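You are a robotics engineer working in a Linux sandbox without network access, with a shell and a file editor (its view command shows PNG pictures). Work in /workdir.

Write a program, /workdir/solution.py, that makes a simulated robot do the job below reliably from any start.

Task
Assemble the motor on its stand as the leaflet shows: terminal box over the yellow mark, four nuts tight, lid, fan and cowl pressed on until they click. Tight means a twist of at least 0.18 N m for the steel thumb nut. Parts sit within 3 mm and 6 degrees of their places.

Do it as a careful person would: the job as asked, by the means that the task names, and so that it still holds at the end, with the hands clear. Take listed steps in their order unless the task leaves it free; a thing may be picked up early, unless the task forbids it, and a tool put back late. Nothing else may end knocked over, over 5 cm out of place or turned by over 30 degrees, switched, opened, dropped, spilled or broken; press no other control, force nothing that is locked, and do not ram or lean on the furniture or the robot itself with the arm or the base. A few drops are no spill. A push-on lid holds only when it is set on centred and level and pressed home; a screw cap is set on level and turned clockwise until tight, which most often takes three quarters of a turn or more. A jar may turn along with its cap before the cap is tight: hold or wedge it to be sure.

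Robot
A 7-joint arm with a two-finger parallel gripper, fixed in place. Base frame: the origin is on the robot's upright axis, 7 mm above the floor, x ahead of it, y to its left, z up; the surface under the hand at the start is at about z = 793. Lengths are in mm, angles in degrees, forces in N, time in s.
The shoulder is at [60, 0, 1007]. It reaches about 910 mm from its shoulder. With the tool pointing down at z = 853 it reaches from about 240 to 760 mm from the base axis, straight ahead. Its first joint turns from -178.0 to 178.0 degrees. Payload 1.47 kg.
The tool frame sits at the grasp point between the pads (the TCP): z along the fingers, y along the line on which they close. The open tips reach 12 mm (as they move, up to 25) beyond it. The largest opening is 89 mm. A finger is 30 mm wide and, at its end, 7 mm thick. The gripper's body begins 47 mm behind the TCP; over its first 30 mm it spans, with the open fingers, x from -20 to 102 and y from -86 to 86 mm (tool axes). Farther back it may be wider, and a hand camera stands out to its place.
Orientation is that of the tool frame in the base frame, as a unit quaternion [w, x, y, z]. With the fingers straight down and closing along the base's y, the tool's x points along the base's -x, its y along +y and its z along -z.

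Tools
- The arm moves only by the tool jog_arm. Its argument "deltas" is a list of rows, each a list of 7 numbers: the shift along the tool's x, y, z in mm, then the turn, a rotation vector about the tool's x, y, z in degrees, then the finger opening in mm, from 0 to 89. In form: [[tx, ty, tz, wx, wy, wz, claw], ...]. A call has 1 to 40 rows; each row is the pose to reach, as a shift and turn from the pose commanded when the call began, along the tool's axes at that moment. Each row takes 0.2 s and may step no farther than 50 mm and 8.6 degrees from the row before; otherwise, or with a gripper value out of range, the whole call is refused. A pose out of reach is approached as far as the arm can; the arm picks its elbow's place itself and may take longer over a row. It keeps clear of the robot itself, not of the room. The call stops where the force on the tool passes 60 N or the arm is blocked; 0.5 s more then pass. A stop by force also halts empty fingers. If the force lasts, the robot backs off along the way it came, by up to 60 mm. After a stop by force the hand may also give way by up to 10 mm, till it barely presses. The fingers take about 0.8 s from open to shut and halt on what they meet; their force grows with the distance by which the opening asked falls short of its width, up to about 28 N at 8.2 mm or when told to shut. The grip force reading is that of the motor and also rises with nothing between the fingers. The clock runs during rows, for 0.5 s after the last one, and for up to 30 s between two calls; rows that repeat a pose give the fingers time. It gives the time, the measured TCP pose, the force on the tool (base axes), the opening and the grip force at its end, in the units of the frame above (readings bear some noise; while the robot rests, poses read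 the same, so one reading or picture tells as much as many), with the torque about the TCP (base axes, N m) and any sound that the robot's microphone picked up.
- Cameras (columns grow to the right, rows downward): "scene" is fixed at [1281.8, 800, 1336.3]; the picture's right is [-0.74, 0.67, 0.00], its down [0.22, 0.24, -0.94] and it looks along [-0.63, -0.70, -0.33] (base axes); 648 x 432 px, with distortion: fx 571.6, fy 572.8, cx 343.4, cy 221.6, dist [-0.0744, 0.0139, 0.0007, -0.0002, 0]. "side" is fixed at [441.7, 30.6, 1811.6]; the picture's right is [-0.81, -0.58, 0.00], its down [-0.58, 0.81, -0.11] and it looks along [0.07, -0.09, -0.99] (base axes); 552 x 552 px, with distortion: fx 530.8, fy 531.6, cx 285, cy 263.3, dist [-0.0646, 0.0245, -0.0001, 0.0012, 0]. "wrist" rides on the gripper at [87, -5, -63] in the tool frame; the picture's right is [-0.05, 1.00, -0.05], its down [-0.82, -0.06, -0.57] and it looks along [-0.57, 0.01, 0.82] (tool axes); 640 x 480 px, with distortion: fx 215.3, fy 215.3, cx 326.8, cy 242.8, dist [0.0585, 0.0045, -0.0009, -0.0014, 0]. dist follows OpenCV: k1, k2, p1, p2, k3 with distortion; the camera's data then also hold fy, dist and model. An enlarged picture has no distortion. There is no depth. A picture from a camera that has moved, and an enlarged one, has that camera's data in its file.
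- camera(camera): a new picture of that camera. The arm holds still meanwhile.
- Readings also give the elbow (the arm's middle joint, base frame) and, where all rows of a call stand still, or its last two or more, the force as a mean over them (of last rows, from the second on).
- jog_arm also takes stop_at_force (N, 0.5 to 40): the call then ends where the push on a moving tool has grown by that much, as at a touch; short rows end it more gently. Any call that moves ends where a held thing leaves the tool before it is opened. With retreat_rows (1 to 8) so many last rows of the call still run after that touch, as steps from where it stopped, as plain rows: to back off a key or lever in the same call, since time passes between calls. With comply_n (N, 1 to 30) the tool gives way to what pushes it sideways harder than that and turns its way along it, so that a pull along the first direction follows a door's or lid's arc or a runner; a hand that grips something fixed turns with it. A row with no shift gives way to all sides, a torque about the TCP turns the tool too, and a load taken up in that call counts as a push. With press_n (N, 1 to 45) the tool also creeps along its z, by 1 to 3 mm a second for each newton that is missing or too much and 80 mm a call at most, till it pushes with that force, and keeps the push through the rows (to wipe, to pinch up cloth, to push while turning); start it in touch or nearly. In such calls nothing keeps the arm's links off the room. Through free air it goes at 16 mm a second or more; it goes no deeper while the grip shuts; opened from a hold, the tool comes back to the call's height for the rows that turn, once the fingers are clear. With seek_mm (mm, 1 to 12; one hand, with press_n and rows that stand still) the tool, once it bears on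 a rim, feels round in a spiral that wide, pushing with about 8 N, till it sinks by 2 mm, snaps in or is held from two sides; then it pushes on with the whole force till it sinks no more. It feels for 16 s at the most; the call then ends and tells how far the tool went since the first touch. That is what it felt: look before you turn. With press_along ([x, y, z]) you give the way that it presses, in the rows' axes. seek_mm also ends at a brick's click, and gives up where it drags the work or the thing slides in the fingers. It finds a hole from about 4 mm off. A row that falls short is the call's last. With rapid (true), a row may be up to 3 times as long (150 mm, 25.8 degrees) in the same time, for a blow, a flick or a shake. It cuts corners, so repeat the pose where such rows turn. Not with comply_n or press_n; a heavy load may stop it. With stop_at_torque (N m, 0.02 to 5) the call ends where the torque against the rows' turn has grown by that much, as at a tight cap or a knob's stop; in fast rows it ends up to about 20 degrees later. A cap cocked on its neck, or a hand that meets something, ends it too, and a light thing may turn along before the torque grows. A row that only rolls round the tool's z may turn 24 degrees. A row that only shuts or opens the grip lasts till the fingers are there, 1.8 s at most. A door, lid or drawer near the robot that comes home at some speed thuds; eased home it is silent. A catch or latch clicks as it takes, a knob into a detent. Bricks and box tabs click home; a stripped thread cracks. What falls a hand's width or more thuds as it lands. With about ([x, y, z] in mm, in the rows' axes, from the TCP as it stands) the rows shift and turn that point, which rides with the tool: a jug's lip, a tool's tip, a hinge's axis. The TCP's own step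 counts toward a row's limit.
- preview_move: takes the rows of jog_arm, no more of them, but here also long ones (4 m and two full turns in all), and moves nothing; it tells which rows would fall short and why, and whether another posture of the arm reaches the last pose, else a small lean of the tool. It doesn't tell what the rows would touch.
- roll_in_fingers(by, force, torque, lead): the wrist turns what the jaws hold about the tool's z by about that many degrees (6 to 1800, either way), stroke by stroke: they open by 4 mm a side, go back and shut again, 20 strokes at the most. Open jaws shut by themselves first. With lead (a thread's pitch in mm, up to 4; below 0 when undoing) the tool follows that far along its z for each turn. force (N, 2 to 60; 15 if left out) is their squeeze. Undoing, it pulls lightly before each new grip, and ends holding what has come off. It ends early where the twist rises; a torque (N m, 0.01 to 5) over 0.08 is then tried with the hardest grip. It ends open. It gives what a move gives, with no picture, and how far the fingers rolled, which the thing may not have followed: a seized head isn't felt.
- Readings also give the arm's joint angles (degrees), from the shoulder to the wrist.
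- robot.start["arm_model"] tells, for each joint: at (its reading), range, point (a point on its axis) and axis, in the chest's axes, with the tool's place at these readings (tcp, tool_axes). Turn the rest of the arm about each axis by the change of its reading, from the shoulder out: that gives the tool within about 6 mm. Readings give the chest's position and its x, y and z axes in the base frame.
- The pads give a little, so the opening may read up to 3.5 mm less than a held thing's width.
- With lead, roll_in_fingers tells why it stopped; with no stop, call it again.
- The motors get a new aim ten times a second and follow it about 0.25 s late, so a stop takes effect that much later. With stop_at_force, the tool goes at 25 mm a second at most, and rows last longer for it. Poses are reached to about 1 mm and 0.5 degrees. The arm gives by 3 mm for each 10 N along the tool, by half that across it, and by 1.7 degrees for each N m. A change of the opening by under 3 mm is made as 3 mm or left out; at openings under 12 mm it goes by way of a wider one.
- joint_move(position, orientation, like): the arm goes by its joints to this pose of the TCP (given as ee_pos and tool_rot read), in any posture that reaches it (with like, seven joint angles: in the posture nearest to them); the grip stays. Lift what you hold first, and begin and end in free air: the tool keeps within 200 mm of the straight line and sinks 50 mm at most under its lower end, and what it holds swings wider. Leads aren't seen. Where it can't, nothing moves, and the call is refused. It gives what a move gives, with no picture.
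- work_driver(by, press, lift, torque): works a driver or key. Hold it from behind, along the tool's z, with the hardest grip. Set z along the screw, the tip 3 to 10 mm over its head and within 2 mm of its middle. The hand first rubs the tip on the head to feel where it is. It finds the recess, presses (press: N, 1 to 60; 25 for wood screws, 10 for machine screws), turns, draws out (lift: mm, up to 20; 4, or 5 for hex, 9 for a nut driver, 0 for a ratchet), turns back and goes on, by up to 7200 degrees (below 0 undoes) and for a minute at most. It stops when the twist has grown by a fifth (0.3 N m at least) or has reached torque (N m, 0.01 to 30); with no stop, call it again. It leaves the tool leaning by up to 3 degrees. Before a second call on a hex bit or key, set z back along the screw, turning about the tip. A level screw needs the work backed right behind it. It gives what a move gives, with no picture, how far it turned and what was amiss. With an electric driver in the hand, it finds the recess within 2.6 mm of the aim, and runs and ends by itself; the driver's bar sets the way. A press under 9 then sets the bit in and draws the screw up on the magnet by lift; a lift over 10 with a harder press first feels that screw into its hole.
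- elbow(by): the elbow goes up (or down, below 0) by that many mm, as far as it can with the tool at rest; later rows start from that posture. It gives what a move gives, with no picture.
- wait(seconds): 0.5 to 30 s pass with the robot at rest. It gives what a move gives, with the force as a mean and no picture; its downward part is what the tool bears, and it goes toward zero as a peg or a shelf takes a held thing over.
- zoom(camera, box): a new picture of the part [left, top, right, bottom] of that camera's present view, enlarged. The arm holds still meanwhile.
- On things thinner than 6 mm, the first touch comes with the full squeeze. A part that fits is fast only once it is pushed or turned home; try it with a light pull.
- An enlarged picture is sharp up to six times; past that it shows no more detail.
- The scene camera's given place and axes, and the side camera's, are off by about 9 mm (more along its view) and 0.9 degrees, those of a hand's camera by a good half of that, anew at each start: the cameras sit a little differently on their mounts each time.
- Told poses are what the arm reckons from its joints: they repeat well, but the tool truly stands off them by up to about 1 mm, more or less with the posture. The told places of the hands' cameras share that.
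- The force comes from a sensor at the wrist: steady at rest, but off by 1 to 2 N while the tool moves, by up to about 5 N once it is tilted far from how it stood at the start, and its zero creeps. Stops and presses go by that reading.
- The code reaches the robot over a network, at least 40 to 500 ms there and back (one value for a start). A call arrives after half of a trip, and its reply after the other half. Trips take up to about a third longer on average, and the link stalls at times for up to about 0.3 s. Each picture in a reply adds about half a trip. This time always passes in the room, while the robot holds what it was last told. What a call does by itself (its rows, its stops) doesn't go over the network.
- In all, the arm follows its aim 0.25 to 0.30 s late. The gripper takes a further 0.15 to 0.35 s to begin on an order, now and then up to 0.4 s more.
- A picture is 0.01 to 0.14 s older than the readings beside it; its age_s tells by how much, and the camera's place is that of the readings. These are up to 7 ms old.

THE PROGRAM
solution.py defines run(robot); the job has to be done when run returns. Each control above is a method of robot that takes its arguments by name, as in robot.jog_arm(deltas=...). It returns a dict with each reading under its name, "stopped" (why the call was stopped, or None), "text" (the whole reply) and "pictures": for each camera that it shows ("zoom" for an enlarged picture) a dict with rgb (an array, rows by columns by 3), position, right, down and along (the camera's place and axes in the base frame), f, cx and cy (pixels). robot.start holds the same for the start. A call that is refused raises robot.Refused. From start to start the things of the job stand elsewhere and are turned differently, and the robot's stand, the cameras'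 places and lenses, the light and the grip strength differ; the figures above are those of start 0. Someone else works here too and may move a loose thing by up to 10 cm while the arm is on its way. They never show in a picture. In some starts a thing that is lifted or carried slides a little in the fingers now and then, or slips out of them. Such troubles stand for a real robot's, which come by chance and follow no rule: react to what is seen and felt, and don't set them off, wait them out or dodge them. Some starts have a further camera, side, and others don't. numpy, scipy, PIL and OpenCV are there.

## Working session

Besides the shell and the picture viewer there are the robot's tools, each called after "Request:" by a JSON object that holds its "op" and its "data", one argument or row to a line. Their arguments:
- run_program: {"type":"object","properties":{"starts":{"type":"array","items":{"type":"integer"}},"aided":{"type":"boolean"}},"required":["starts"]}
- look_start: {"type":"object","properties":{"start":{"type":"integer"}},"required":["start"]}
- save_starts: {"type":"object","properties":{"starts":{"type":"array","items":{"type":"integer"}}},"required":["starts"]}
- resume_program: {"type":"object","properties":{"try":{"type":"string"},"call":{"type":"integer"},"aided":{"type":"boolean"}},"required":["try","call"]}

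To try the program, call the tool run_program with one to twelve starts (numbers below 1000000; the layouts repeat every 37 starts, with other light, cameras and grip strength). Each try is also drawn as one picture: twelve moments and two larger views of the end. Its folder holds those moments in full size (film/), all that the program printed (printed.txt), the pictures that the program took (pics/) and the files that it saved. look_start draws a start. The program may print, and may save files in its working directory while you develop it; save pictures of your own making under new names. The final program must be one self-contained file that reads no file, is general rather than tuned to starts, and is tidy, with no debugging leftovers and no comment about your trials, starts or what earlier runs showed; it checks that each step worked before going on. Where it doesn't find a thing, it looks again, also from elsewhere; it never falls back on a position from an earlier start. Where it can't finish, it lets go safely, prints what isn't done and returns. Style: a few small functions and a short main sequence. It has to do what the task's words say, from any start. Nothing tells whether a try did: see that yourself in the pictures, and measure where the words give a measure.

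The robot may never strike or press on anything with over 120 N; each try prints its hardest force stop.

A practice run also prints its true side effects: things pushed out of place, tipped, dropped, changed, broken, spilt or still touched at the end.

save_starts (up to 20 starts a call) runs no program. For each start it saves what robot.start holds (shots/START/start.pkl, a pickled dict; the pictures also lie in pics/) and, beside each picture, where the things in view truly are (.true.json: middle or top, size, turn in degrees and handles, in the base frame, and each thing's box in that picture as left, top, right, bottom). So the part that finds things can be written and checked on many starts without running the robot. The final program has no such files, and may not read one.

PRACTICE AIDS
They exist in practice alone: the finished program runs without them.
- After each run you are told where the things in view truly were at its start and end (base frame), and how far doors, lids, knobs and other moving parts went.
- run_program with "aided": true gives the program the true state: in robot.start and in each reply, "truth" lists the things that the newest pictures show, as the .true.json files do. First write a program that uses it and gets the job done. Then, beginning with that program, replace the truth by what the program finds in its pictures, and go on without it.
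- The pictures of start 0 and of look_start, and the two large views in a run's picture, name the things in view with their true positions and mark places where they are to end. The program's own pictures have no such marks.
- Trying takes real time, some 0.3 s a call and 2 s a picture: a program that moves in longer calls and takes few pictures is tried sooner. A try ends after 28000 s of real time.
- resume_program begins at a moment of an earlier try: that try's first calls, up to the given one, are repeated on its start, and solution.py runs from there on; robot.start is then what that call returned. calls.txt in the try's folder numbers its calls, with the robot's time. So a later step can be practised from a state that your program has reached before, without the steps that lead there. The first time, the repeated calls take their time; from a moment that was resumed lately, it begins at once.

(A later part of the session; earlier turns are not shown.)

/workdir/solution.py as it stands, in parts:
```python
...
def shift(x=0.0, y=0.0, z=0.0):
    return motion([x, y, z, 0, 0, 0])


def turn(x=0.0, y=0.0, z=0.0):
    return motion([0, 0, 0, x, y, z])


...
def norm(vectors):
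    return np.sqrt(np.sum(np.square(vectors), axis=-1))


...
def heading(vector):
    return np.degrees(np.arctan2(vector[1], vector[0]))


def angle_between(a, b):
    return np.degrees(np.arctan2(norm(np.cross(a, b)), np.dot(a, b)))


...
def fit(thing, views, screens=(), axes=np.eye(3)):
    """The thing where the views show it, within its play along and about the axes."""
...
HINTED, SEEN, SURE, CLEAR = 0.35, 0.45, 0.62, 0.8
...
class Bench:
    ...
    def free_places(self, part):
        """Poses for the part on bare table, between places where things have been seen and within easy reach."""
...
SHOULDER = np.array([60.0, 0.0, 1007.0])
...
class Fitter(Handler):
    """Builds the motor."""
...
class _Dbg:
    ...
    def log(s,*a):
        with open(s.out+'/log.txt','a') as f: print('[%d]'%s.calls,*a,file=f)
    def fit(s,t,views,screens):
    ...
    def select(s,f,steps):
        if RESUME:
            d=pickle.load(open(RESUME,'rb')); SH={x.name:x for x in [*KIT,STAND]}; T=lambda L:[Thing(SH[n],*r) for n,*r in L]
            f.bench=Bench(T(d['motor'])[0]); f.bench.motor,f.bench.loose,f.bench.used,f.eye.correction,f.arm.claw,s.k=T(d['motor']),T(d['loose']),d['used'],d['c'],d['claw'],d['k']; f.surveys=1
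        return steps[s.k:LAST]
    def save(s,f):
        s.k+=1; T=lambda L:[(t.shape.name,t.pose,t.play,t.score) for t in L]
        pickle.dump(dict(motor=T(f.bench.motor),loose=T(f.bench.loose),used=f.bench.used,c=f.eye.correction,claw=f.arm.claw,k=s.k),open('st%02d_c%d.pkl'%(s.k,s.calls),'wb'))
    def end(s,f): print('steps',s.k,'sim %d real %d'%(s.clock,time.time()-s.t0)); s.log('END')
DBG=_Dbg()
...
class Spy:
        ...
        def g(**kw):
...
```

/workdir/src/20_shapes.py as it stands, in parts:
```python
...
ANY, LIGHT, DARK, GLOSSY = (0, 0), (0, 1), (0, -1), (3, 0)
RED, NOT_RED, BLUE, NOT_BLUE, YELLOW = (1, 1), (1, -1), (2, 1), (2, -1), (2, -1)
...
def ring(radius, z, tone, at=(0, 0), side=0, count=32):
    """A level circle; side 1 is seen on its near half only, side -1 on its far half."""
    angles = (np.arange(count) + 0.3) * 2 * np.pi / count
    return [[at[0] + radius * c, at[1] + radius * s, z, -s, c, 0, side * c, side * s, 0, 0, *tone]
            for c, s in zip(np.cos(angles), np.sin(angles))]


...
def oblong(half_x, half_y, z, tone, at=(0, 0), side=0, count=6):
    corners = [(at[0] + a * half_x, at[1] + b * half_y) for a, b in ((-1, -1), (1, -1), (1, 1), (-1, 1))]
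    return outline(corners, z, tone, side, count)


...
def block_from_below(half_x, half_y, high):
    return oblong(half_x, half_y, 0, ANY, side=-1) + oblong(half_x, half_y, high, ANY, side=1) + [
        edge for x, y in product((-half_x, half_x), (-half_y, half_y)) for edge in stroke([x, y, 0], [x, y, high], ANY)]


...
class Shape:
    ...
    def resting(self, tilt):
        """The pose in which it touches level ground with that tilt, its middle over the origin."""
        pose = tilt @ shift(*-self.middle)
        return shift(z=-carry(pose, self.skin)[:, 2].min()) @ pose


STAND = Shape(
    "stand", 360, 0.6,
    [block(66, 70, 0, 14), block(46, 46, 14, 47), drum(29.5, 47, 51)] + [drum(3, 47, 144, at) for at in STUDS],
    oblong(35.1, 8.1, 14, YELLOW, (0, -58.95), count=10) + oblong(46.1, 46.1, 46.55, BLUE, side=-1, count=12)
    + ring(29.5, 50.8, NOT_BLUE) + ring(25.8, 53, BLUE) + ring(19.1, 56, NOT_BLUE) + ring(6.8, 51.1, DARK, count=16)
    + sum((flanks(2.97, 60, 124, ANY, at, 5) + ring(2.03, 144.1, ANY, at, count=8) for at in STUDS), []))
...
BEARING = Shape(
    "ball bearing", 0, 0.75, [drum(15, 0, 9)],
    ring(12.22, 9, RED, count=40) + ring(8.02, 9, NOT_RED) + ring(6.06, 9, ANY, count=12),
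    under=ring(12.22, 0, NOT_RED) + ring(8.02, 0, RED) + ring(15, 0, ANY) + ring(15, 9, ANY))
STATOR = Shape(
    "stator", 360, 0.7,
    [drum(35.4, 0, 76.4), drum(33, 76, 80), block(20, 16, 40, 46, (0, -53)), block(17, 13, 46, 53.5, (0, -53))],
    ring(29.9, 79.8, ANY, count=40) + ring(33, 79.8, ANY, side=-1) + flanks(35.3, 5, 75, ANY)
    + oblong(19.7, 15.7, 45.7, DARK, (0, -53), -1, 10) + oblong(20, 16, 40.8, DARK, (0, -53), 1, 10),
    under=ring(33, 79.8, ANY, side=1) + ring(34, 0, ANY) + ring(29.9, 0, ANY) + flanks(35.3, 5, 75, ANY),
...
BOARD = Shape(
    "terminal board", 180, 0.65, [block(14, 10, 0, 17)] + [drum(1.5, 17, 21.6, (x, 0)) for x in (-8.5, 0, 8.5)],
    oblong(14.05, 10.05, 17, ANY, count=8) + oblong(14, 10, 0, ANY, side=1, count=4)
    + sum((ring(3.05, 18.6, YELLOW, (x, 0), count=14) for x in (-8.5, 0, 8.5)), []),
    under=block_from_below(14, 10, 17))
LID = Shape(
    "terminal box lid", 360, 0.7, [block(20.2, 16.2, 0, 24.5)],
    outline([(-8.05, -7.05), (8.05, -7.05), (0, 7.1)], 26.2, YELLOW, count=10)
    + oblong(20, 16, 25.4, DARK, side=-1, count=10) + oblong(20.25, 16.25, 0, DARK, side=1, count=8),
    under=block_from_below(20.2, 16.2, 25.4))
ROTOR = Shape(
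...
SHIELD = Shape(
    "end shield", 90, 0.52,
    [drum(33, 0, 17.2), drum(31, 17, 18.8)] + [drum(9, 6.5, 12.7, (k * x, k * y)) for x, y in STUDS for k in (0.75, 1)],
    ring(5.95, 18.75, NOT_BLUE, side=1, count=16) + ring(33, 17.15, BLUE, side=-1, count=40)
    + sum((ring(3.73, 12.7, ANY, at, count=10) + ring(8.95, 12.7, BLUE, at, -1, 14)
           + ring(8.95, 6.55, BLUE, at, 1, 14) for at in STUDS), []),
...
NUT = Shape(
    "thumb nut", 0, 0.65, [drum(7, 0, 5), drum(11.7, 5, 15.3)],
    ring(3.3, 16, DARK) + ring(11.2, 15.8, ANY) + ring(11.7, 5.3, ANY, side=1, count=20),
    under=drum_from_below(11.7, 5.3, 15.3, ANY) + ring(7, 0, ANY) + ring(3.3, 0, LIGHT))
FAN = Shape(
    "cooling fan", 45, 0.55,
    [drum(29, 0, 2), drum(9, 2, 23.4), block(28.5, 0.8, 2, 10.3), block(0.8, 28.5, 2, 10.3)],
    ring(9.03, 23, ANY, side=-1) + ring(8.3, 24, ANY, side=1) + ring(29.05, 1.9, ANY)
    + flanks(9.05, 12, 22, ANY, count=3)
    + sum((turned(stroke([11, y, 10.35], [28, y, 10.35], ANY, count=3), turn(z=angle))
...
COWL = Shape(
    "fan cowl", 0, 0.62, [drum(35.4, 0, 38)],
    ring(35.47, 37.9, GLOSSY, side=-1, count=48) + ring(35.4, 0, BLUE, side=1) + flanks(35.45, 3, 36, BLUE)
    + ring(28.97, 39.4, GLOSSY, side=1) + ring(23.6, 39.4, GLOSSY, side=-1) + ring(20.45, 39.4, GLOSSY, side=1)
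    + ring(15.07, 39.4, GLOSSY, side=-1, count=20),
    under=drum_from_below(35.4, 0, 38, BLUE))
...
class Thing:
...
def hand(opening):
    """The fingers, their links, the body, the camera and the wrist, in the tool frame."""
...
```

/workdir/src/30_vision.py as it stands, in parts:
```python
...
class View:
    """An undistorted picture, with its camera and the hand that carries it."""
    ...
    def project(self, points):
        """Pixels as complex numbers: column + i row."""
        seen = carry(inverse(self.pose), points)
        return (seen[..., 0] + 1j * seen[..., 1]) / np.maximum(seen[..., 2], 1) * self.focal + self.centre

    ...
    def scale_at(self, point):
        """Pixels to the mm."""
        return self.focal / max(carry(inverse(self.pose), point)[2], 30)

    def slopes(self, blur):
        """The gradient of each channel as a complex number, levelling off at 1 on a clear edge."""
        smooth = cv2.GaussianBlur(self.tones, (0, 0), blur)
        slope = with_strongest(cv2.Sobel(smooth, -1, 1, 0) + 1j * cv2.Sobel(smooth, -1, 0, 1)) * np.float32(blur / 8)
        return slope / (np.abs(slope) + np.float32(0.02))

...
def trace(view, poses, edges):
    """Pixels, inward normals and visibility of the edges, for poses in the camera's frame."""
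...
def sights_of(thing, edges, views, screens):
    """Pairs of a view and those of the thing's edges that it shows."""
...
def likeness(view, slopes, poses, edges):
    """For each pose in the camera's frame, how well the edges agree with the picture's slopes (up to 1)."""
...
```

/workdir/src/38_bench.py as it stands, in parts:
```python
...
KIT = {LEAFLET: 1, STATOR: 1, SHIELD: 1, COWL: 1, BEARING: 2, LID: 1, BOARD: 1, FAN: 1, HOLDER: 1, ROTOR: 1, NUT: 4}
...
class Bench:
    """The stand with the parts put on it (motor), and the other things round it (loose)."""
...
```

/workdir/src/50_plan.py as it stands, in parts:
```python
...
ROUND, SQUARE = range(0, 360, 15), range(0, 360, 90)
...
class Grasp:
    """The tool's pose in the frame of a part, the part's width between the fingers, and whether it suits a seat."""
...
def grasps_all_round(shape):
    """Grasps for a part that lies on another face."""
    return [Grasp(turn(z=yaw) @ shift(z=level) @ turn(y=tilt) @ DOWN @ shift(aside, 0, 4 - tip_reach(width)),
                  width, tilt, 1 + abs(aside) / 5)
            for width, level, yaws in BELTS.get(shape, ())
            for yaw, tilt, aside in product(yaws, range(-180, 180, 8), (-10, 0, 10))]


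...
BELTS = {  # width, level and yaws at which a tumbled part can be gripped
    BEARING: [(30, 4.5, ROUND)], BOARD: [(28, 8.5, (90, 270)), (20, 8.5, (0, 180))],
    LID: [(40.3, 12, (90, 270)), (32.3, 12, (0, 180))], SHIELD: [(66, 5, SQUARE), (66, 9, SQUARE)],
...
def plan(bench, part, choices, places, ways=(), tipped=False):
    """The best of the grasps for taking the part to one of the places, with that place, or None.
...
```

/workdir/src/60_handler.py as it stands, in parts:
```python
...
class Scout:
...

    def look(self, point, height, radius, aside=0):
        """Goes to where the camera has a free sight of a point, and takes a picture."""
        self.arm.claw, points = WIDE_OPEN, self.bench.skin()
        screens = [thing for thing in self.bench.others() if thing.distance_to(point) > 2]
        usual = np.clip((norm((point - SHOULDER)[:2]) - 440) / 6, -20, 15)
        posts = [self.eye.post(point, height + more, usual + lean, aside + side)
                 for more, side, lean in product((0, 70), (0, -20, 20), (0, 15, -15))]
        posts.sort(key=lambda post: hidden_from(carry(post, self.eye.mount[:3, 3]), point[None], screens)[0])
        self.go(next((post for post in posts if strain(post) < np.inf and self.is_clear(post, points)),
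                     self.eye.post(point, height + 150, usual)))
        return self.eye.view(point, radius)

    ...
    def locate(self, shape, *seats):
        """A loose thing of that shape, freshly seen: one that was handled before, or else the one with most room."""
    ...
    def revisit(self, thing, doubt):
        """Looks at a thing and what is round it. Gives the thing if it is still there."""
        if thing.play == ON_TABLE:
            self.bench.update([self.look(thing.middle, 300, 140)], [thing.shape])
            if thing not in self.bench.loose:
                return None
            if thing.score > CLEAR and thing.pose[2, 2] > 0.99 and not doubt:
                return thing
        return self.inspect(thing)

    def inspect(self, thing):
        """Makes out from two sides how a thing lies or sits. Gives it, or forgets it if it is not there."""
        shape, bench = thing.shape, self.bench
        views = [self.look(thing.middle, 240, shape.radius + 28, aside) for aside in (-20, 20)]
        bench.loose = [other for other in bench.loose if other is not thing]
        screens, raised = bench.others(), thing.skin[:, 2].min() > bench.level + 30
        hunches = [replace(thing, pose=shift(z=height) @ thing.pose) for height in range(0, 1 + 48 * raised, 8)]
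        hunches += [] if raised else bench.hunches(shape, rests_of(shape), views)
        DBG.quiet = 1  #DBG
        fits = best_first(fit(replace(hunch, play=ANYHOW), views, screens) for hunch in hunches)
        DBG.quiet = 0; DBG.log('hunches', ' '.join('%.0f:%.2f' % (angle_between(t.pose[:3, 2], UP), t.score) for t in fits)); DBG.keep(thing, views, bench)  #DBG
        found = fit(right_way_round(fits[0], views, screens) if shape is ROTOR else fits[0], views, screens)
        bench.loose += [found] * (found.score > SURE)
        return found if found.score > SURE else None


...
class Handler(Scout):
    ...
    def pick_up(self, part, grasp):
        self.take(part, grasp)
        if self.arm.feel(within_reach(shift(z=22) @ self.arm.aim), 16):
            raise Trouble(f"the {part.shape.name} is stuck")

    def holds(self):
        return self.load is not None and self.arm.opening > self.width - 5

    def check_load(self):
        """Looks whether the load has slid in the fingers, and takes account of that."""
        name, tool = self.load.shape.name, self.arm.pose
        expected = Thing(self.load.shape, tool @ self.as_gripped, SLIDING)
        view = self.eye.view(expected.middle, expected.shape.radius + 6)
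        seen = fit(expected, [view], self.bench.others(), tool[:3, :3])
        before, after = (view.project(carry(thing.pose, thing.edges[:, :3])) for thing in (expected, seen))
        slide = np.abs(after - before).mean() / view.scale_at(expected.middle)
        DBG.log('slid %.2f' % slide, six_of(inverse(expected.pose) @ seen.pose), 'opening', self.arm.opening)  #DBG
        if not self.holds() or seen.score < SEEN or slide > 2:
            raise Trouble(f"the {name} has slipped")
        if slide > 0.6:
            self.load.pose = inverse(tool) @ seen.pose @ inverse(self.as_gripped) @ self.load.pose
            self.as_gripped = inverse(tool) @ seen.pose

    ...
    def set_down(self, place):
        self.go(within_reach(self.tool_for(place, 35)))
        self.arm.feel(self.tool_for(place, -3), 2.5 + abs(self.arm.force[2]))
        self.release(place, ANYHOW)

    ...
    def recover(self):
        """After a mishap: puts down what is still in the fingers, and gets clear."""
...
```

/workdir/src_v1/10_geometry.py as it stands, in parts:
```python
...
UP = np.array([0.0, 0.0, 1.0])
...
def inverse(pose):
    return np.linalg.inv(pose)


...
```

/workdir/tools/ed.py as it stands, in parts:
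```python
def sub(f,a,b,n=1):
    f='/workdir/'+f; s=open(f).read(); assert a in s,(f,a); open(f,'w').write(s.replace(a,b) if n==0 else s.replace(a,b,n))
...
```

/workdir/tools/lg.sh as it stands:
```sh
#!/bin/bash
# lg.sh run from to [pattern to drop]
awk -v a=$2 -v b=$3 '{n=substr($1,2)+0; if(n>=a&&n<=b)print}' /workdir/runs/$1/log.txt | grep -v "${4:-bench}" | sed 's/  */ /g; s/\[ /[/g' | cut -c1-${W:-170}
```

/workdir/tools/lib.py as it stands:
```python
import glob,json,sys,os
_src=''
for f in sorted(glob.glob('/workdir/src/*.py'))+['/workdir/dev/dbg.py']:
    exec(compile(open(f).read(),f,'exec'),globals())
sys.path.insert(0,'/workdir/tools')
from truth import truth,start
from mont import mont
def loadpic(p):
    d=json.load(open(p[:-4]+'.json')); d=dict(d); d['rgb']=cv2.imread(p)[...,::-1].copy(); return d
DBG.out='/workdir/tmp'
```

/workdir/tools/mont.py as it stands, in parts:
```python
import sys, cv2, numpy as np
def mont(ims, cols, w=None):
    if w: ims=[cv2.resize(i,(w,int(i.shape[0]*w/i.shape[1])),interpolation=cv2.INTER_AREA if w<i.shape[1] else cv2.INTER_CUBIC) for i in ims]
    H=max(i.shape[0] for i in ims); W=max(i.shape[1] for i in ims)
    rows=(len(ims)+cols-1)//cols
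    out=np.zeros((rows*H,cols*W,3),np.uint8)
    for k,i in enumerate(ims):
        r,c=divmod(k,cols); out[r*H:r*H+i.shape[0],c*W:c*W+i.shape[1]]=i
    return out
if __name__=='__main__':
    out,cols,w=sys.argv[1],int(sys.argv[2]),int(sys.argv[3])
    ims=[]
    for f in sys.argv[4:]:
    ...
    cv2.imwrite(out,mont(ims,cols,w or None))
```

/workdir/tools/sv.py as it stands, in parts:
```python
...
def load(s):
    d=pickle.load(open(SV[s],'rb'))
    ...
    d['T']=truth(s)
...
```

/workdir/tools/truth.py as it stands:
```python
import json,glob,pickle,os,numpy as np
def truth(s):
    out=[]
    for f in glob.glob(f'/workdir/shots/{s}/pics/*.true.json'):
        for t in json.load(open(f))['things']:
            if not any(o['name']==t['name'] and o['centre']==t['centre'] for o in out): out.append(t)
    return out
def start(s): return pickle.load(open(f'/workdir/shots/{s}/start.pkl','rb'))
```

View /workdir/tmp/a.jpg

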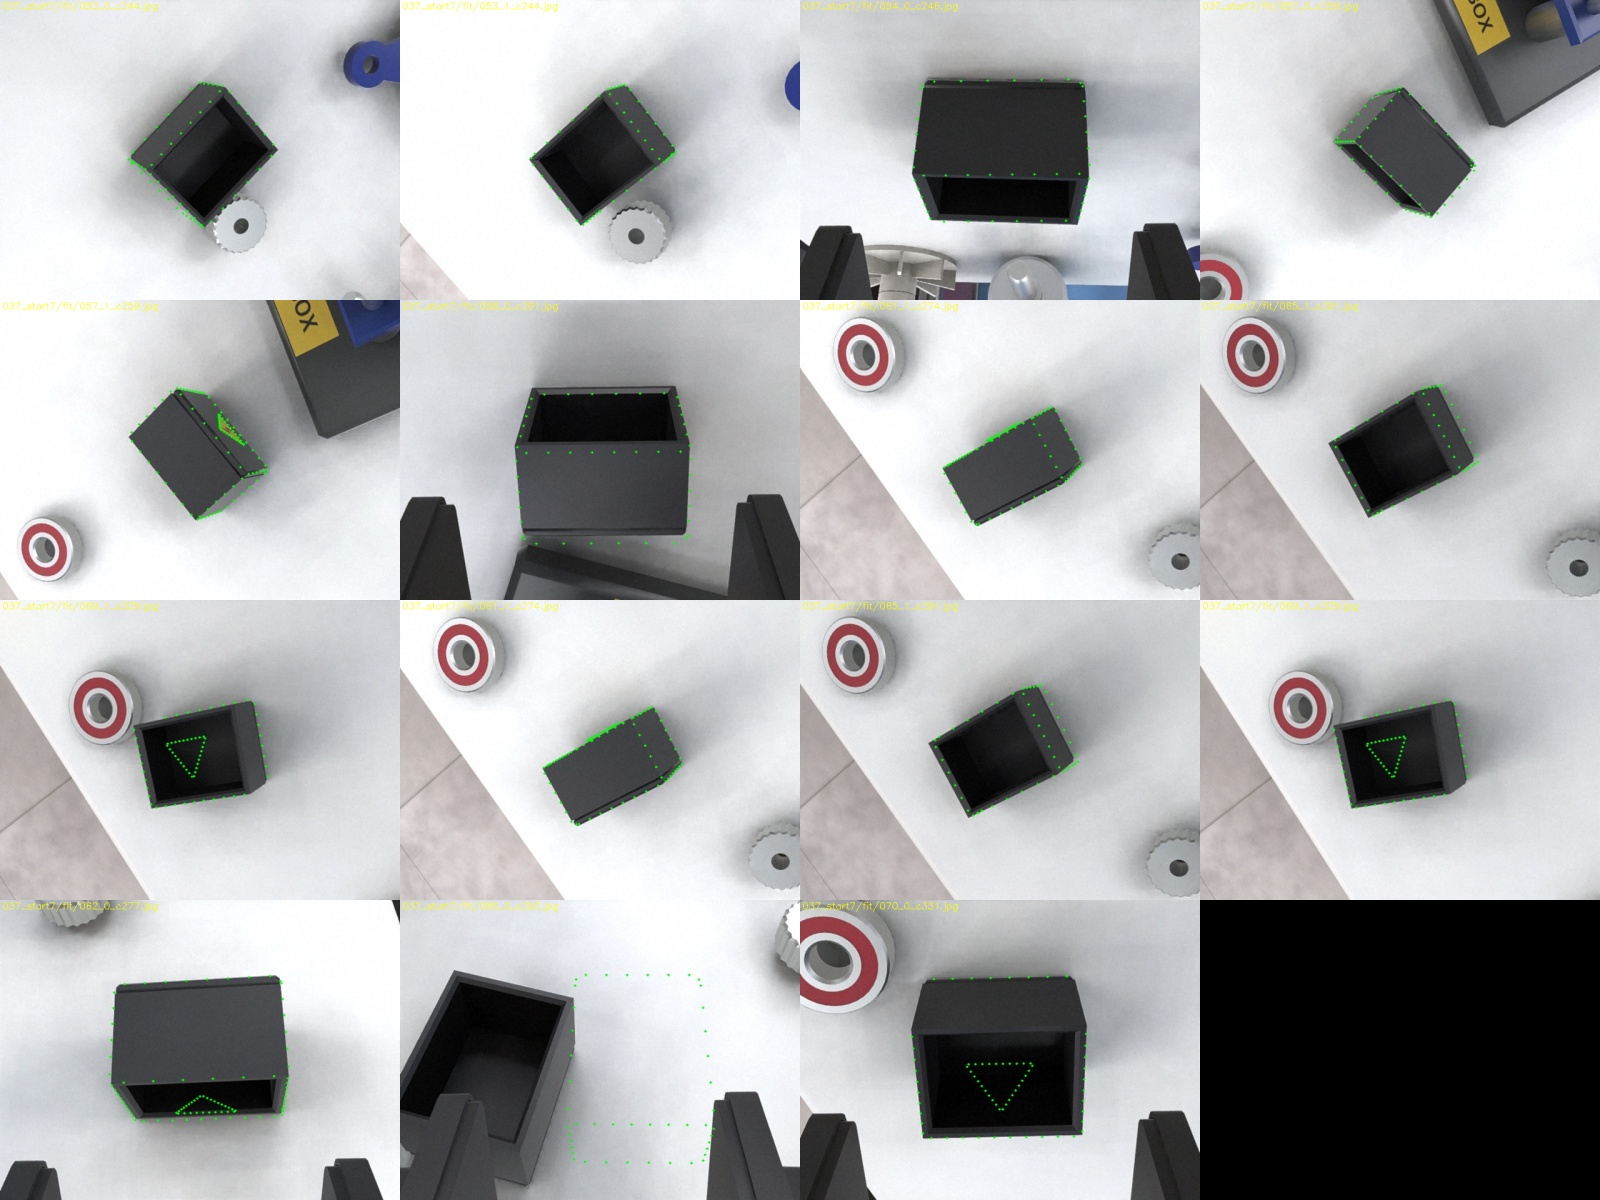

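```bash
cd /workdir && cat > tmp/e.py <<'EOF'
exec(open('/workdir/tools/ed.py').read())
sub('src/20_shapes.py','''    + oblong(20, 16, 25.4, DARK, side=-1, count=10) + oblong(20.25, 16.25, 0, DARK, side=1, count=8),
    under=block_from_below(20.2, 16.2, 25.4))''','''    + oblong(20, 16, 25.4, ANY, side=-1, count=10) + oblong(20.25, 16.25, 0, ANY, side=1, count=8),
    under=block_from_below(20.2, 16.2, 25.4) + oblong(18, 14, 0, LIGHT, count=10))''')
H='src/60_handler.py'
sub(H,'def look(self, point, height, radius, aside=0):','def look(self, point, height, radius, aside=0, outward=0):')
sub(H,'usual = np.clip((norm((point - SHOULDER)[:2]) - 440) / 6, -20, 15)','usual = np.clip((norm((point - SHOULDER)[:2]) - 440) / 6, -20, 15) + outward')
sub(H,"if thing.score > CLEAR and thing.pose[2, 2] > 0.99 and not doubt:","if thing.score > CLEAR and thing.pose[2, 2] > 0.99 and thing.shape is not NUT and not doubt:")
sub(H,'''from two sides how''','''from three sides how''')
sub(H,"views = [self.look(thing.middle, 240, shape.radius + 28, aside) for aside in (-20, 20)]","views = [self.look(thing.middle, 240, shape.radius + 28, *way) for way in ((-20, 0), (0, 25), (20, 0))]")
sub(H,'''        bench.loose += [found] * (found.score > SURE)''','''        if found.pose[2, 2] > 0.97 and not raised:
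            upright = shift(*found.pose[:3, 3]) @ turn(z=heading(found.pose[:3, 0]))
            upright = fit(Thing(shape, upright, (2, 2, 2, 0, 0, 4)), views, screens)
            found = upright if upright.score > found.score - 0.08 else found
        bench.loose += [found] * (found.score > SURE)''')
sub(H,"        if not self.holds() or seen.score < SEEN or slide > 2:","        swing = angle_between(seen.pose[:3, 2], expected.pose[:3, 2])\n        if not self.holds() or seen.score < (SEEN if slide < 2 else SURE) or slide > seen.shape.radius / 4 or swing > 6:")
sub('src/50_plan.py',"BEARING: [(30, 4.5, ROUND)], BOARD","BEARING: [(30, 4.5, ROUND)], STATOR: [(70.8, 62, ROUND)], BOARD")
EOF
python3 tmp/e.py
cat > dev/exp2.py <<'EOF'

def flip_tips(self, shape):
    sg=np.sign(self.tilt) or 1
    return [((180-min(a,180))*1.5, shape.resting(turn(*self.pose[:3,1]*min(a,180)*sg))) for a in {abs(self.tilt)+lean for lean in range(33,80,8)}]
def run(robot):
    robot=Spy(robot); f=Fitter(robot); DBG.select(f,[])
    keep=Grasp.tips; Grasp.tips=flip_tips
    for shape,n in ((NUT,2),(FAN,1),(BOARD,2),(SHIELD,1),(COWL,2),(LID,1),(BEARING,1)):
        try:
            part=f.locate(shape)
            for k in range(n):
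                if part.pose[2,2]<-0.8: break
                ch=[replace(g,cost=g.cost-abs(g.tilt)/3+max(0,100-abs(g.tilt))*0.8) for g in grasps_all_round(shape)]
                c=plan(f.bench,part,ch,f.bench.free_places(part),tipped=True); DBG.plan('flip',part,c)
                if not c: break
                f.pick_up(part,c[0]); f.set_down(c[1]); part=f.inspect(f.bench.loose[-1])
                if not part: break
        except f.mishaps as e:
            DBG.log('TROUBLE',e); f.recover()
    DBG.k-=1; DBG.save(f); DBG.end(f)
EOF
tools/build.sh 99 /workdir/runs/033_start9/st02_c33.pkl 10; cat dev/exp2.py >> solution.py
```

```text
(no output)
```

Request:
{"op": "resume_program", "data": {
  "try": "033_start9",
  "call": 33
}}

```text
start 9: the program ran to its end; ended at 615 s after 172 calls; force stops 0; side effects: none; picture: runs/038_start9/film.png
truly, at the start (base frame, mm): ball bearing middle [411.0, 111.0, 799.0], turned -117.0 degrees; ball bearing middle [398.0, 385.0, 799.0], turned 76.0 degrees; stator middle [604.0, 277.0, 835.0], turned -69.0 degrees; rotor middle [458.0, 220.0, 813.0], turned 135.0 degrees; end shield middle [597.0, -40.0, 804.0], turned 158.0 degrees; terminal board middle [732.0, 315.0, 805.0], turned -35.0 degrees; steel thumb nut middle [622.0, 361.0, 803.0], turned -63.0 degrees; steel thumb nut middle [625.0, -134.0, 803.0], turned 143.0 degrees; steel thumb nut middle [696.0, 133.0, 803.0], turned 163.0 degrees; steel thumb nut middle [453.0, -49.0, 803.0], turned -42.0 degrees; terminal box lid middle [377.0, 222.0, 808.0], turned 143.0 degrees; cooling fan middle [513.0, -152.0, 807.0], turned 12.0 degrees; fan cowl middle [726.0, -56.0, 814.0], turned -5.0 degrees; motor stand middle [593.0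, 111.0, 867.0], turned -97.0 degrees
truly, at the end (base frame, mm): ball bearing middle [411.0, 111.0, 799.0], turned -117.0 degrees; ball bearing middle [398.0, 385.0, 799.0], turned 76.0 degrees; stator middle [604.0, 277.0, 835.0], turned -69.0 degrees; rotor middle [458.0, 220.0, 813.0], turned 135.0 degrees; end shield middle [447.0, 324.0, 804.0], turned 129.0 degrees; terminal board middle [531.0, 330.0, 809.0], turned -54.0 degrees; steel thumb nut middle [622.0, 361.0, 803.0], turned -63.0 degrees; steel thumb nut middle [586.0, -148.0, 803.0], turned -61.0 degrees; steel thumb nut middle [696.0, 133.0, 803.0], turned 163.0 degrees; steel thumb nut middle [453.0, -49.0, 803.0], turned -42.0 degrees; terminal box lid middle [603.0, -55.0, 815.0], turned -36.0 degrees; cooling fan middle [513.0, -152.0, 807.0], turned 12.0 degrees; fan cowl middle [507.0, -31.0, 830.0], turned 71.0 degrees; motor stand middle [593.0, 111.0, 867.0], turned -97.0 degrees; dusting brush middle [650.0, 517.0, 803.0], turned -139.0 degrees
steps 2 sim 614 real 643
```

```bash
cd /workdir && tools/lg.sh 038_start9 0 340 "bench\|STEP\|take$" ; rm -f tmp/a.jpg; ls runs/038_start9/*.pkl; F=$(grep inspect runs/038_start9/log.txt | awk '{a[$1]=$2} END{for(k in a) print a[k]}' | sort | sed 's/fit//' | while read n; do ls runs/038_start9/fit/${n}_*; done); python3 tools/mont.py tmp/a.jpg 4 400 $F
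```

```text
[9] hunches 2:0.96 2:0.96 1:0.96 1:0.95 22:0.74 30:0.71 177:0.61 177:0.61 177:0.61 37:0.59 94:0.29 94:0.28 85:0.26
[9] fit001 thumb nut [625.58 -133.62 794.75] yaw -13.7 tilt 1.8 score 0.96 inspect
[9] fit002 thumb nut [625.19 -133.9 794.8 ] yaw -13.7 tilt 0.0 score 0.96 inspect
[9] PLAN flip thumb nut w 23.7 tilt -20 cost 263.9 r573 att [-0. -20. -0.] bend 15 -> r550 att [-0. 33. -0.] bend 101 tip 52
[11] fit003 thumb nut [625.08 -133.96 794.8 ] yaw -13.7 tilt 0.0 score 0.84 see
[15] took thumb nut opening 23.6 off [0.54 0.53 -0.09 -0.18 -0.05 -0.19]
[26] hunches 48:0.73 47:0.73 48:0.72 47:0.71 94:0.39 2:0.36 2:0.36 2:0.35 170:0.35 172:0.35 96:0.34 172:0.33 88:0.22
[26] fit006 thumb nut [576.06 -126.52 799.25] yaw -14.0 tilt 47.5 score 0.73 inspect
[26] PLAN flip thumb nut w 23.7 tilt 52 cost 153.2 r527 att [-11. -3. 169.] bend 41 -> r542 att [62. 19. 107.] bend 100 tip 117
[29] fit007 thumb nut [575.93 -126.86 799.27] yaw -12.9 tilt 47.5 score 0.48 see
[33] took thumb nut opening 23.6 off [-0.21 0.52 0.55 0.09 -0.17 0.22]
[44] hunches 2:0.69 179:0.67 179:0.67 179:0.65 2:0.63 1:0.63 42:0.53 41:0.51 40:0.51 88:0.29 117:0.28 87:0.19 98:0.19
[44] fit010 thumb nut [586.71 -148.28 790.07] yaw 13.8 tilt 2.3 score 0.67 inspect
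[44] fit011 thumb nut [587.01 -148.62 789.78] yaw 13.8 tilt 0.0 score 0.62 inspect
[48] PLAN flip cooling fan none
[50] PLAN flip terminal board w 28 tilt -12 cost 279.5 r738 att [6. -10. 30.] bend 56 -> r536 att [-0. 33. -0.] bend 98 tip 45
[52] fit012 terminal board [732.57 315.36 795.23] yaw 145.2 tilt 0.0 score 1.03 see
[56] took terminal board opening 27.9 off [-0.58 0.65 0.34 0.25 0.1 0.11]
[67] hunches 1:1.12 1:1.12 1:1.12 30:0.71 150:0.59 150:0.57 94:0.55 94:0.55 159:0.54 91:0.47 92:0.43 93:0.38 96:0.37
[67] fit015 terminal board [466.92 321.92 794.49] yaw 128.4 tilt 0.6 score 1.12 inspect
[67] fit016 terminal board [467.04 321.78 794.54] yaw 128.4 tilt 0.0 score 1.12 inspect
[67] PLAN flip terminal board w 20 tilt 12 cost 250.1 r518 att [12. 0. -89.] bend 46 -> r575 att [-57. 2. -92.] bend 81 tip 68
[69] fit017 terminal board [466.13 322.68 794.56] yaw 128.4 tilt 0.0 score 0.73 see
[73] took terminal board opening 20.1 off [-0.36 0.14 -0.22 -0.22 -0.09 -0.53]
[84] hunches 90:0.69 89:0.63 89:0.63 157:0.50 162:0.48 91:0.47 89:0.46 89:0.43 154:0.38 65:0.38 4:0.28
[84] fit020 terminal board [527.19 336.28 808.34] yaw -28.1 tilt 89.7 score 0.69 inspect
[88] PLAN flip end shield w 66 tilt -52 cost 185.1 r537 att [50. -15. 73.] bend 61 -> r508 att [0. 41. -0.] bend 108 tip 92
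[90] fit021 end shield [597.84 -40.16 794.96] yaw 68.1 tilt 0.0 score 1.21 see
[94] took end shield opening 66.0 off [0.13 0.32 0.2 0.05 0.08 -0.21]
[107] hunches 0:0.91 0:0.91 0:0.91 96:0.04
[107] fit024 end shield [446.79 324.56 793. ] yaw 39.4 tilt 0.4 score 0.91 inspect
[107] fit025 end shield [446.86 324.53 793.21] yaw 39.4 tilt 0.0 score 0.90 inspect
[109] PLAN flip fan cowl w 70.8 tilt -68 cost 150.8 r668 att [68. -2. 89.] bend 94 -> r520 att [-0. 41. -0.] bend 111 tip 109
[111] fit026 fan cowl [726.42 -56.34 795.04] yaw -7.0 tilt 0.0 score 1.06 see
[115] took fan cowl opening 71.3 off [0.11 0.39 -0.14 -0.04 -0.05 -0.03]
[128] hunches 1:0.69 6:0.64 8:0.63 177:0.63 177:0.61 177:0.58 96:0.28 100:0.17 105:0.17 118:0.03
[128] fit029 fan cowl [593.41 -64.41 796.41] yaw -0.0 tilt 1.2 score 0.68 inspect
[128] fit030 fan cowl [593.15 -64.91 796.54] yaw -0.0 tilt 0.0 score 0.68 inspect
[128] PLAN flip fan cowl w 70.8 tilt -68 cost 150.0 r542 att [62. 27. 113.] bend 109 -> r462 att [10. 40. -15.] bend 98 tip 109
[130] fit031 fan cowl [593.06 -65.09 796.52] yaw -0.0 tilt 0.0 score 0.67 see
[134] took fan cowl opening 70.7 off [-0.37 0.48 0.8 -0.05 -0.07 0.1 ]
[147] hunches 90:0.78 90:0.77 90:0.72 90:0.71 7:0.27 4:0.25 10:0.23
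[147] fit034 fan cowl [526.16 -37.49 831. ] yaw -109.3 tilt 89.8 score 0.76 inspect
[151] PLAN flip terminal box lid w 32.3 tilt -68 cost 162.8 r384 att [-66. -18. -75.] bend 76 -> r565 att [16. 29. -29.] bend 99 tip 101
[153] fit035 terminal box lid [377.13 222.04 795.18] yaw 142.5 tilt 0.0 score 1.24 see
[157] took terminal box lid opening 31.9 off [0.02 -0.17 -0.34 -0.51 -0.12 0.12]
[168] hunches 89:0.98 89:0.94 89:0.94 90:0.62 90:0.58 90:0.58 171:0.45 171:0.44 172:0.39 90:0.38 7:0.34 7:0.33 7:0.33
[168] fit038 terminal box lid [592.58 -47.74 813.94] yaw 95.5 tilt 89.4 score 0.98 inspect
[172] PLAN flip ball bearing none
[172] END
runs/038_start9/insp_c107.pkl
runs/038_start9/insp_c128.pkl
runs/038_start9/insp_c147.pkl
runs/038_start9/insp_c168.pkl
runs/038_start9/insp_c26.pkl
runs/038_start9/insp_c44.pkl
runs/038_start9/insp_c67.pkl
runs/038_start9/insp_c84.pkl
runs/038_start9/insp_c9.pkl
runs/038_start9/st02_c172.pkl
```

View /workdir/tmp/a.jpg

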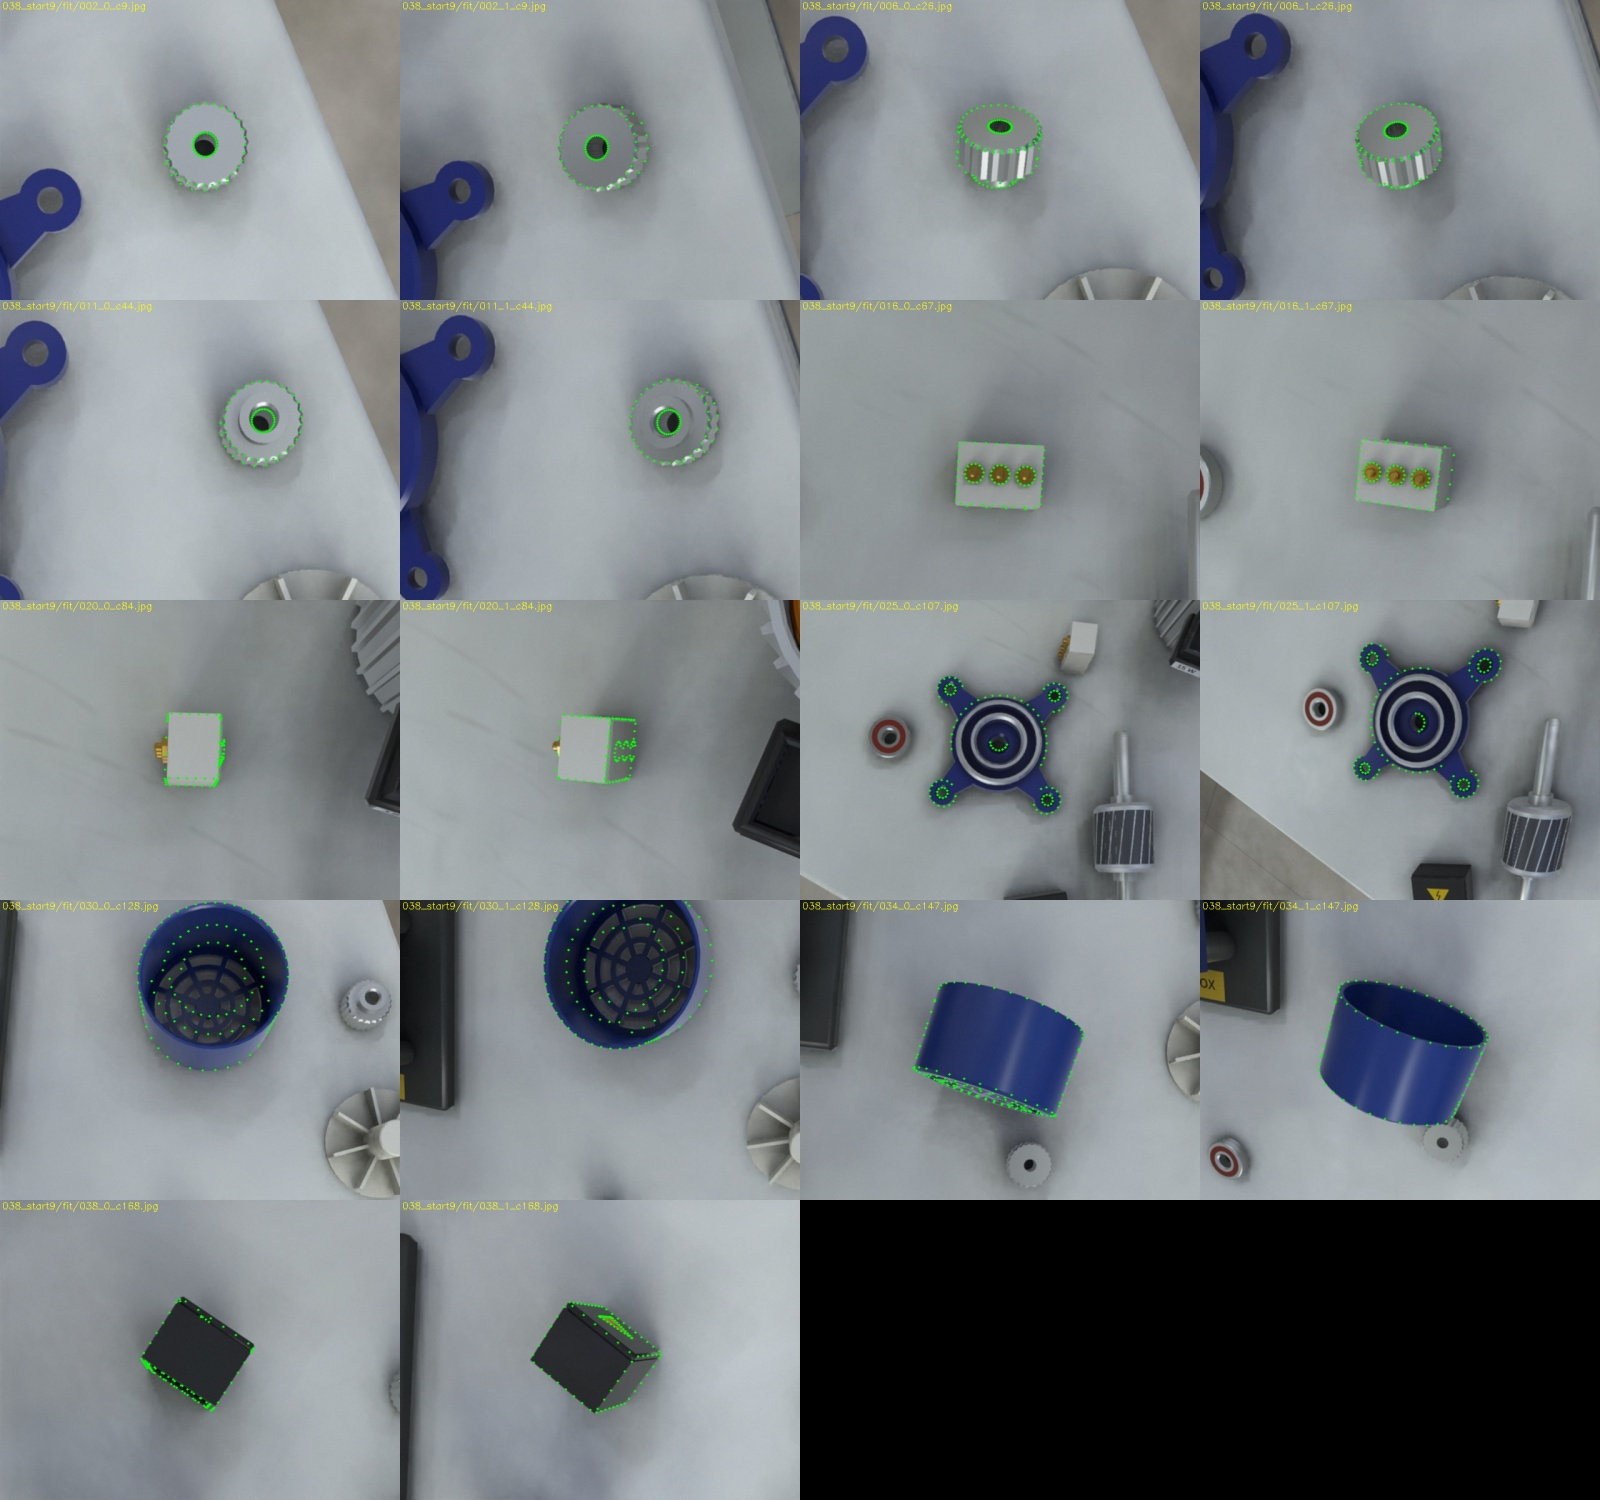

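```bash
cd /workdir && cat > tools/insp.py <<'EOF'
exec(open('/workdir/tools/lib.py').read())
SH={s.name:s for s in [*KIT,STAND]}
DBG.quiet=1
def loadi(p):
    d=pickle.load(open('/workdir/runs/'+p+'.pkl','rb')); T=lambda L:[Thing(SH[n],*r) for n,*r in L]
    b=Bench(T(d['motor'])[0]); b.motor,b.loose,b.used=T(d['motor']),T(d['loose']),d['used']
    return T(d['thing'])[0],b,[View(p,c,Thing(hand(89),h)) for p,c,h in d['views']]
def rings(t,views,rs,zs,n=8):
    out=[]; SL=[v.slopes(max(1.2,0.4*v.scale_at(t.middle))) for v in views]
    for side in (1,-1):
      res=[]
      for tone,nm in ((LIGHT,'LIGHT'),(DARK,'DARK'),(ANY,'ANY'),(BLUE,'BLUE'),(NOT_BLUE,'NOT_BLUE')):
        for r in rs:
            e=np.float32(ring(r,0,tone,side=side,count=48)); P=np.array([t.pose@shift(z=z) for z in zs])
            sc=np.mean([likeness(v,s,inverse(v.pose)@P,e) for v,s in zip(views,SL)],axis=0)
            res+=[(s-0.06*(nm=='ANY'),r,z,nm) for s,z in zip(sc,zs)]
      res.sort(reverse=True); keep=[]
      for s,r,z,nm in res:
        if all(abs(r-k[1])>0.8+0.3*abs(z-k[2]) for k in keep): keep.append((s,r,z,nm))
        if len(keep)>=n: break
      print('side',side,' '.join('(%.1f,%.1f,%s %.2f)'%(r,z,nm,s) for s,r,z,nm in keep))
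def draw(t,views,name,screens=()):
    F=[]
    for k,v in enumerate(views):
        im=v.picture['rgb'][...,::-1].copy()
        for _,e in sights_of(t,t.edges,[v],screens):
            for u in trace(v,inverse(v.pose)@t.pose,e)[0]: cv2.circle(im,(int(u.real*16),int(u.imag*16)),12,(0,255,0),-1,cv2.LINE_AA,4)
        c=v.project(t.middle); r=int(t.shape.radius*v.scale_at(t.middle)*1.1)
        im=cv2.getRectSubPix(im,(2*r,2*r),(c.real,c.imag)); F.append('/workdir/tmp/%s%d.png'%(name,k)); cv2.imwrite(F[-1],cv2.resize(im,(400,400),interpolation=cv2.INTER_CUBIC))
    return F
EOF
cat > tmp/t.py <<'EOF'
exec(open('/workdir/tools/insp.py').read())
F=[]
for p,xy,yaw,h,rs,zs in (('038_start9/insp_c44',(587,-148.6),0,16,np.arange(2.5,12.5,.2),np.arange(-1,17,.5)),('038_start9/insp_c107',(446.8,324.5),39.4,18.8,np.arange(4,35,.25),np.arange(-2,20,.5)),('038_start9/insp_c128',(593.1,-65),0,39.4,np.arange(5,37,.25),np.r_[np.arange(-2,4,.5),np.arange(34,41,.5)])):
    t,b,V=loadi(p); t=fit(Thing(t.shape,shift(*xy,b.level+h)@turn(z=yaw)@turn(x=180)),V); print(t.shape.name,t.pose[:3,3]-b.level*UP,t.score); rings(t,V,rs,zs); F+=draw(t,V,t.shape.name[-3:])
mont('/workdir/tmp/a.jpg',3,400,F)
EOF
cat tools/mont.py; rm -f tmp/a.jpg; python3 tmp/t.py
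```

```text
import sys, cv2, numpy as np
def mont(ims, cols, w=None):
    if w: ims=[cv2.resize(i,(w,int(i.shape[0]*w/i.shape[1])),interpolation=cv2.INTER_AREA if w<i.shape[1] else cv2.INTER_CUBIC) for i in ims]
    H=max(i.shape[0] for i in ims); W=max(i.shape[1] for i in ims)
    rows=(len(ims)+cols-1)//cols
    out=np.zeros((rows*H,cols*W,3),np.uint8)
    for k,i in enumerate(ims):
        r,c=divmod(k,cols); out[r*H:r*H+i.shape[0],c*W:c*W+i.shape[1]]=i
    return out
if __name__=='__main__':
    out,cols,w=sys.argv[1],int(sys.argv[2]),int(sys.argv[3])
    ims=[]
    for f in sys.argv[4:]:
        i=cv2.imread(f); cv2.putText(i,f.replace('runs/','').replace('pics/','')[-30:],(3,14),0,0.5,(0,255,255),1); ims.append(i)
    cv2.imwrite(out,mont(ims,cols,w or None))
thumb nut [ 587.02 -148.27   15.8 ] 0.6231470869920799
side 1 (4.1,1.5,LIGHT 0.81) (3.3,1.5,LIGHT 0.63) (6.9,0.0,DARK 0.56) (11.9,14.0,DARK 0.44) (4.9,1.5,LIGHT 0.42) (2.5,1.5,ANY 0.13)
side -1 (3.1,0.0,LIGHT 0.71) (10.7,5.5,ANY 0.56) (4.5,0.5,ANY 0.53) (12.3,8.0,ANY 0.34) (7.3,7.0,ANY 0.15) (9.9,5.5,DARK 0.13) (8.3,7.5,ANY 0.09)
end shield [446.64 324.5   18.67] 0.4027313819298377
side 1 (19.2,0.0,DARK 0.93) (25.8,1.0,LIGHT 0.93) (29.8,5.0,DARK 0.91) (15.2,4.0,LIGHT 0.88) (20.2,-0.5,DARK 0.84) (16.2,3.5,LIGHT 0.83) (28.8,5.5,DARK 0.81) (14.2,4.5,LIGHT 0.80)
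side -1 (19.2,-1.0,DARK 0.93) (25.8,2.5,LIGHT 0.93) (15.2,2.0,LIGHT 0.91) (29.8,4.0,DARK 0.89) (18.2,-1.5,DARK 0.87) (24.8,2.0,LIGHT 0.86) (26.8,3.0,LIGHT 0.85) (28.8,3.5,DARK 0.82)
fan cowl [593.14 -64.9   39.32] 0.5105222030746928
side 1 (35.2,-2.0,LIGHT 0.73) (36.2,-2.0,LIGHT 0.62) (32.8,3.5,BLUE 0.62) (20.5,38.0,DARK 0.58) (5.8,37.5,DARK 0.42) (14.5,38.5,NOT_BLUE 0.38) (12.2,37.0,BLUE 0.34) (7.0,37.0,NOT_BLUE 0.26)
side -1 (29.2,37.0,DARK 0.76) (33.2,36.0,LIGHT 0.58) (20.8,36.5,DARK 0.57) (23.5,38.0,ANY 0.55) (34.2,36.5,LIGHT 0.53) (28.2,36.5,BLUE 0.46) (30.2,37.5,DARK 0.45) (35.2,36.5,LIGHT 0.45)Traceback (most recent call last):
  File "/workdir/tmp/t.py", line 5, in <module>
    mont('/workdir/tmp/a.jpg',3,400,F)
    ~~~~^^^^^^^^^^^^^^^^^^^^^^^^^^^^^^
TypeError: mont() takes from 2 to 3 positional arguments but 4 were given
```

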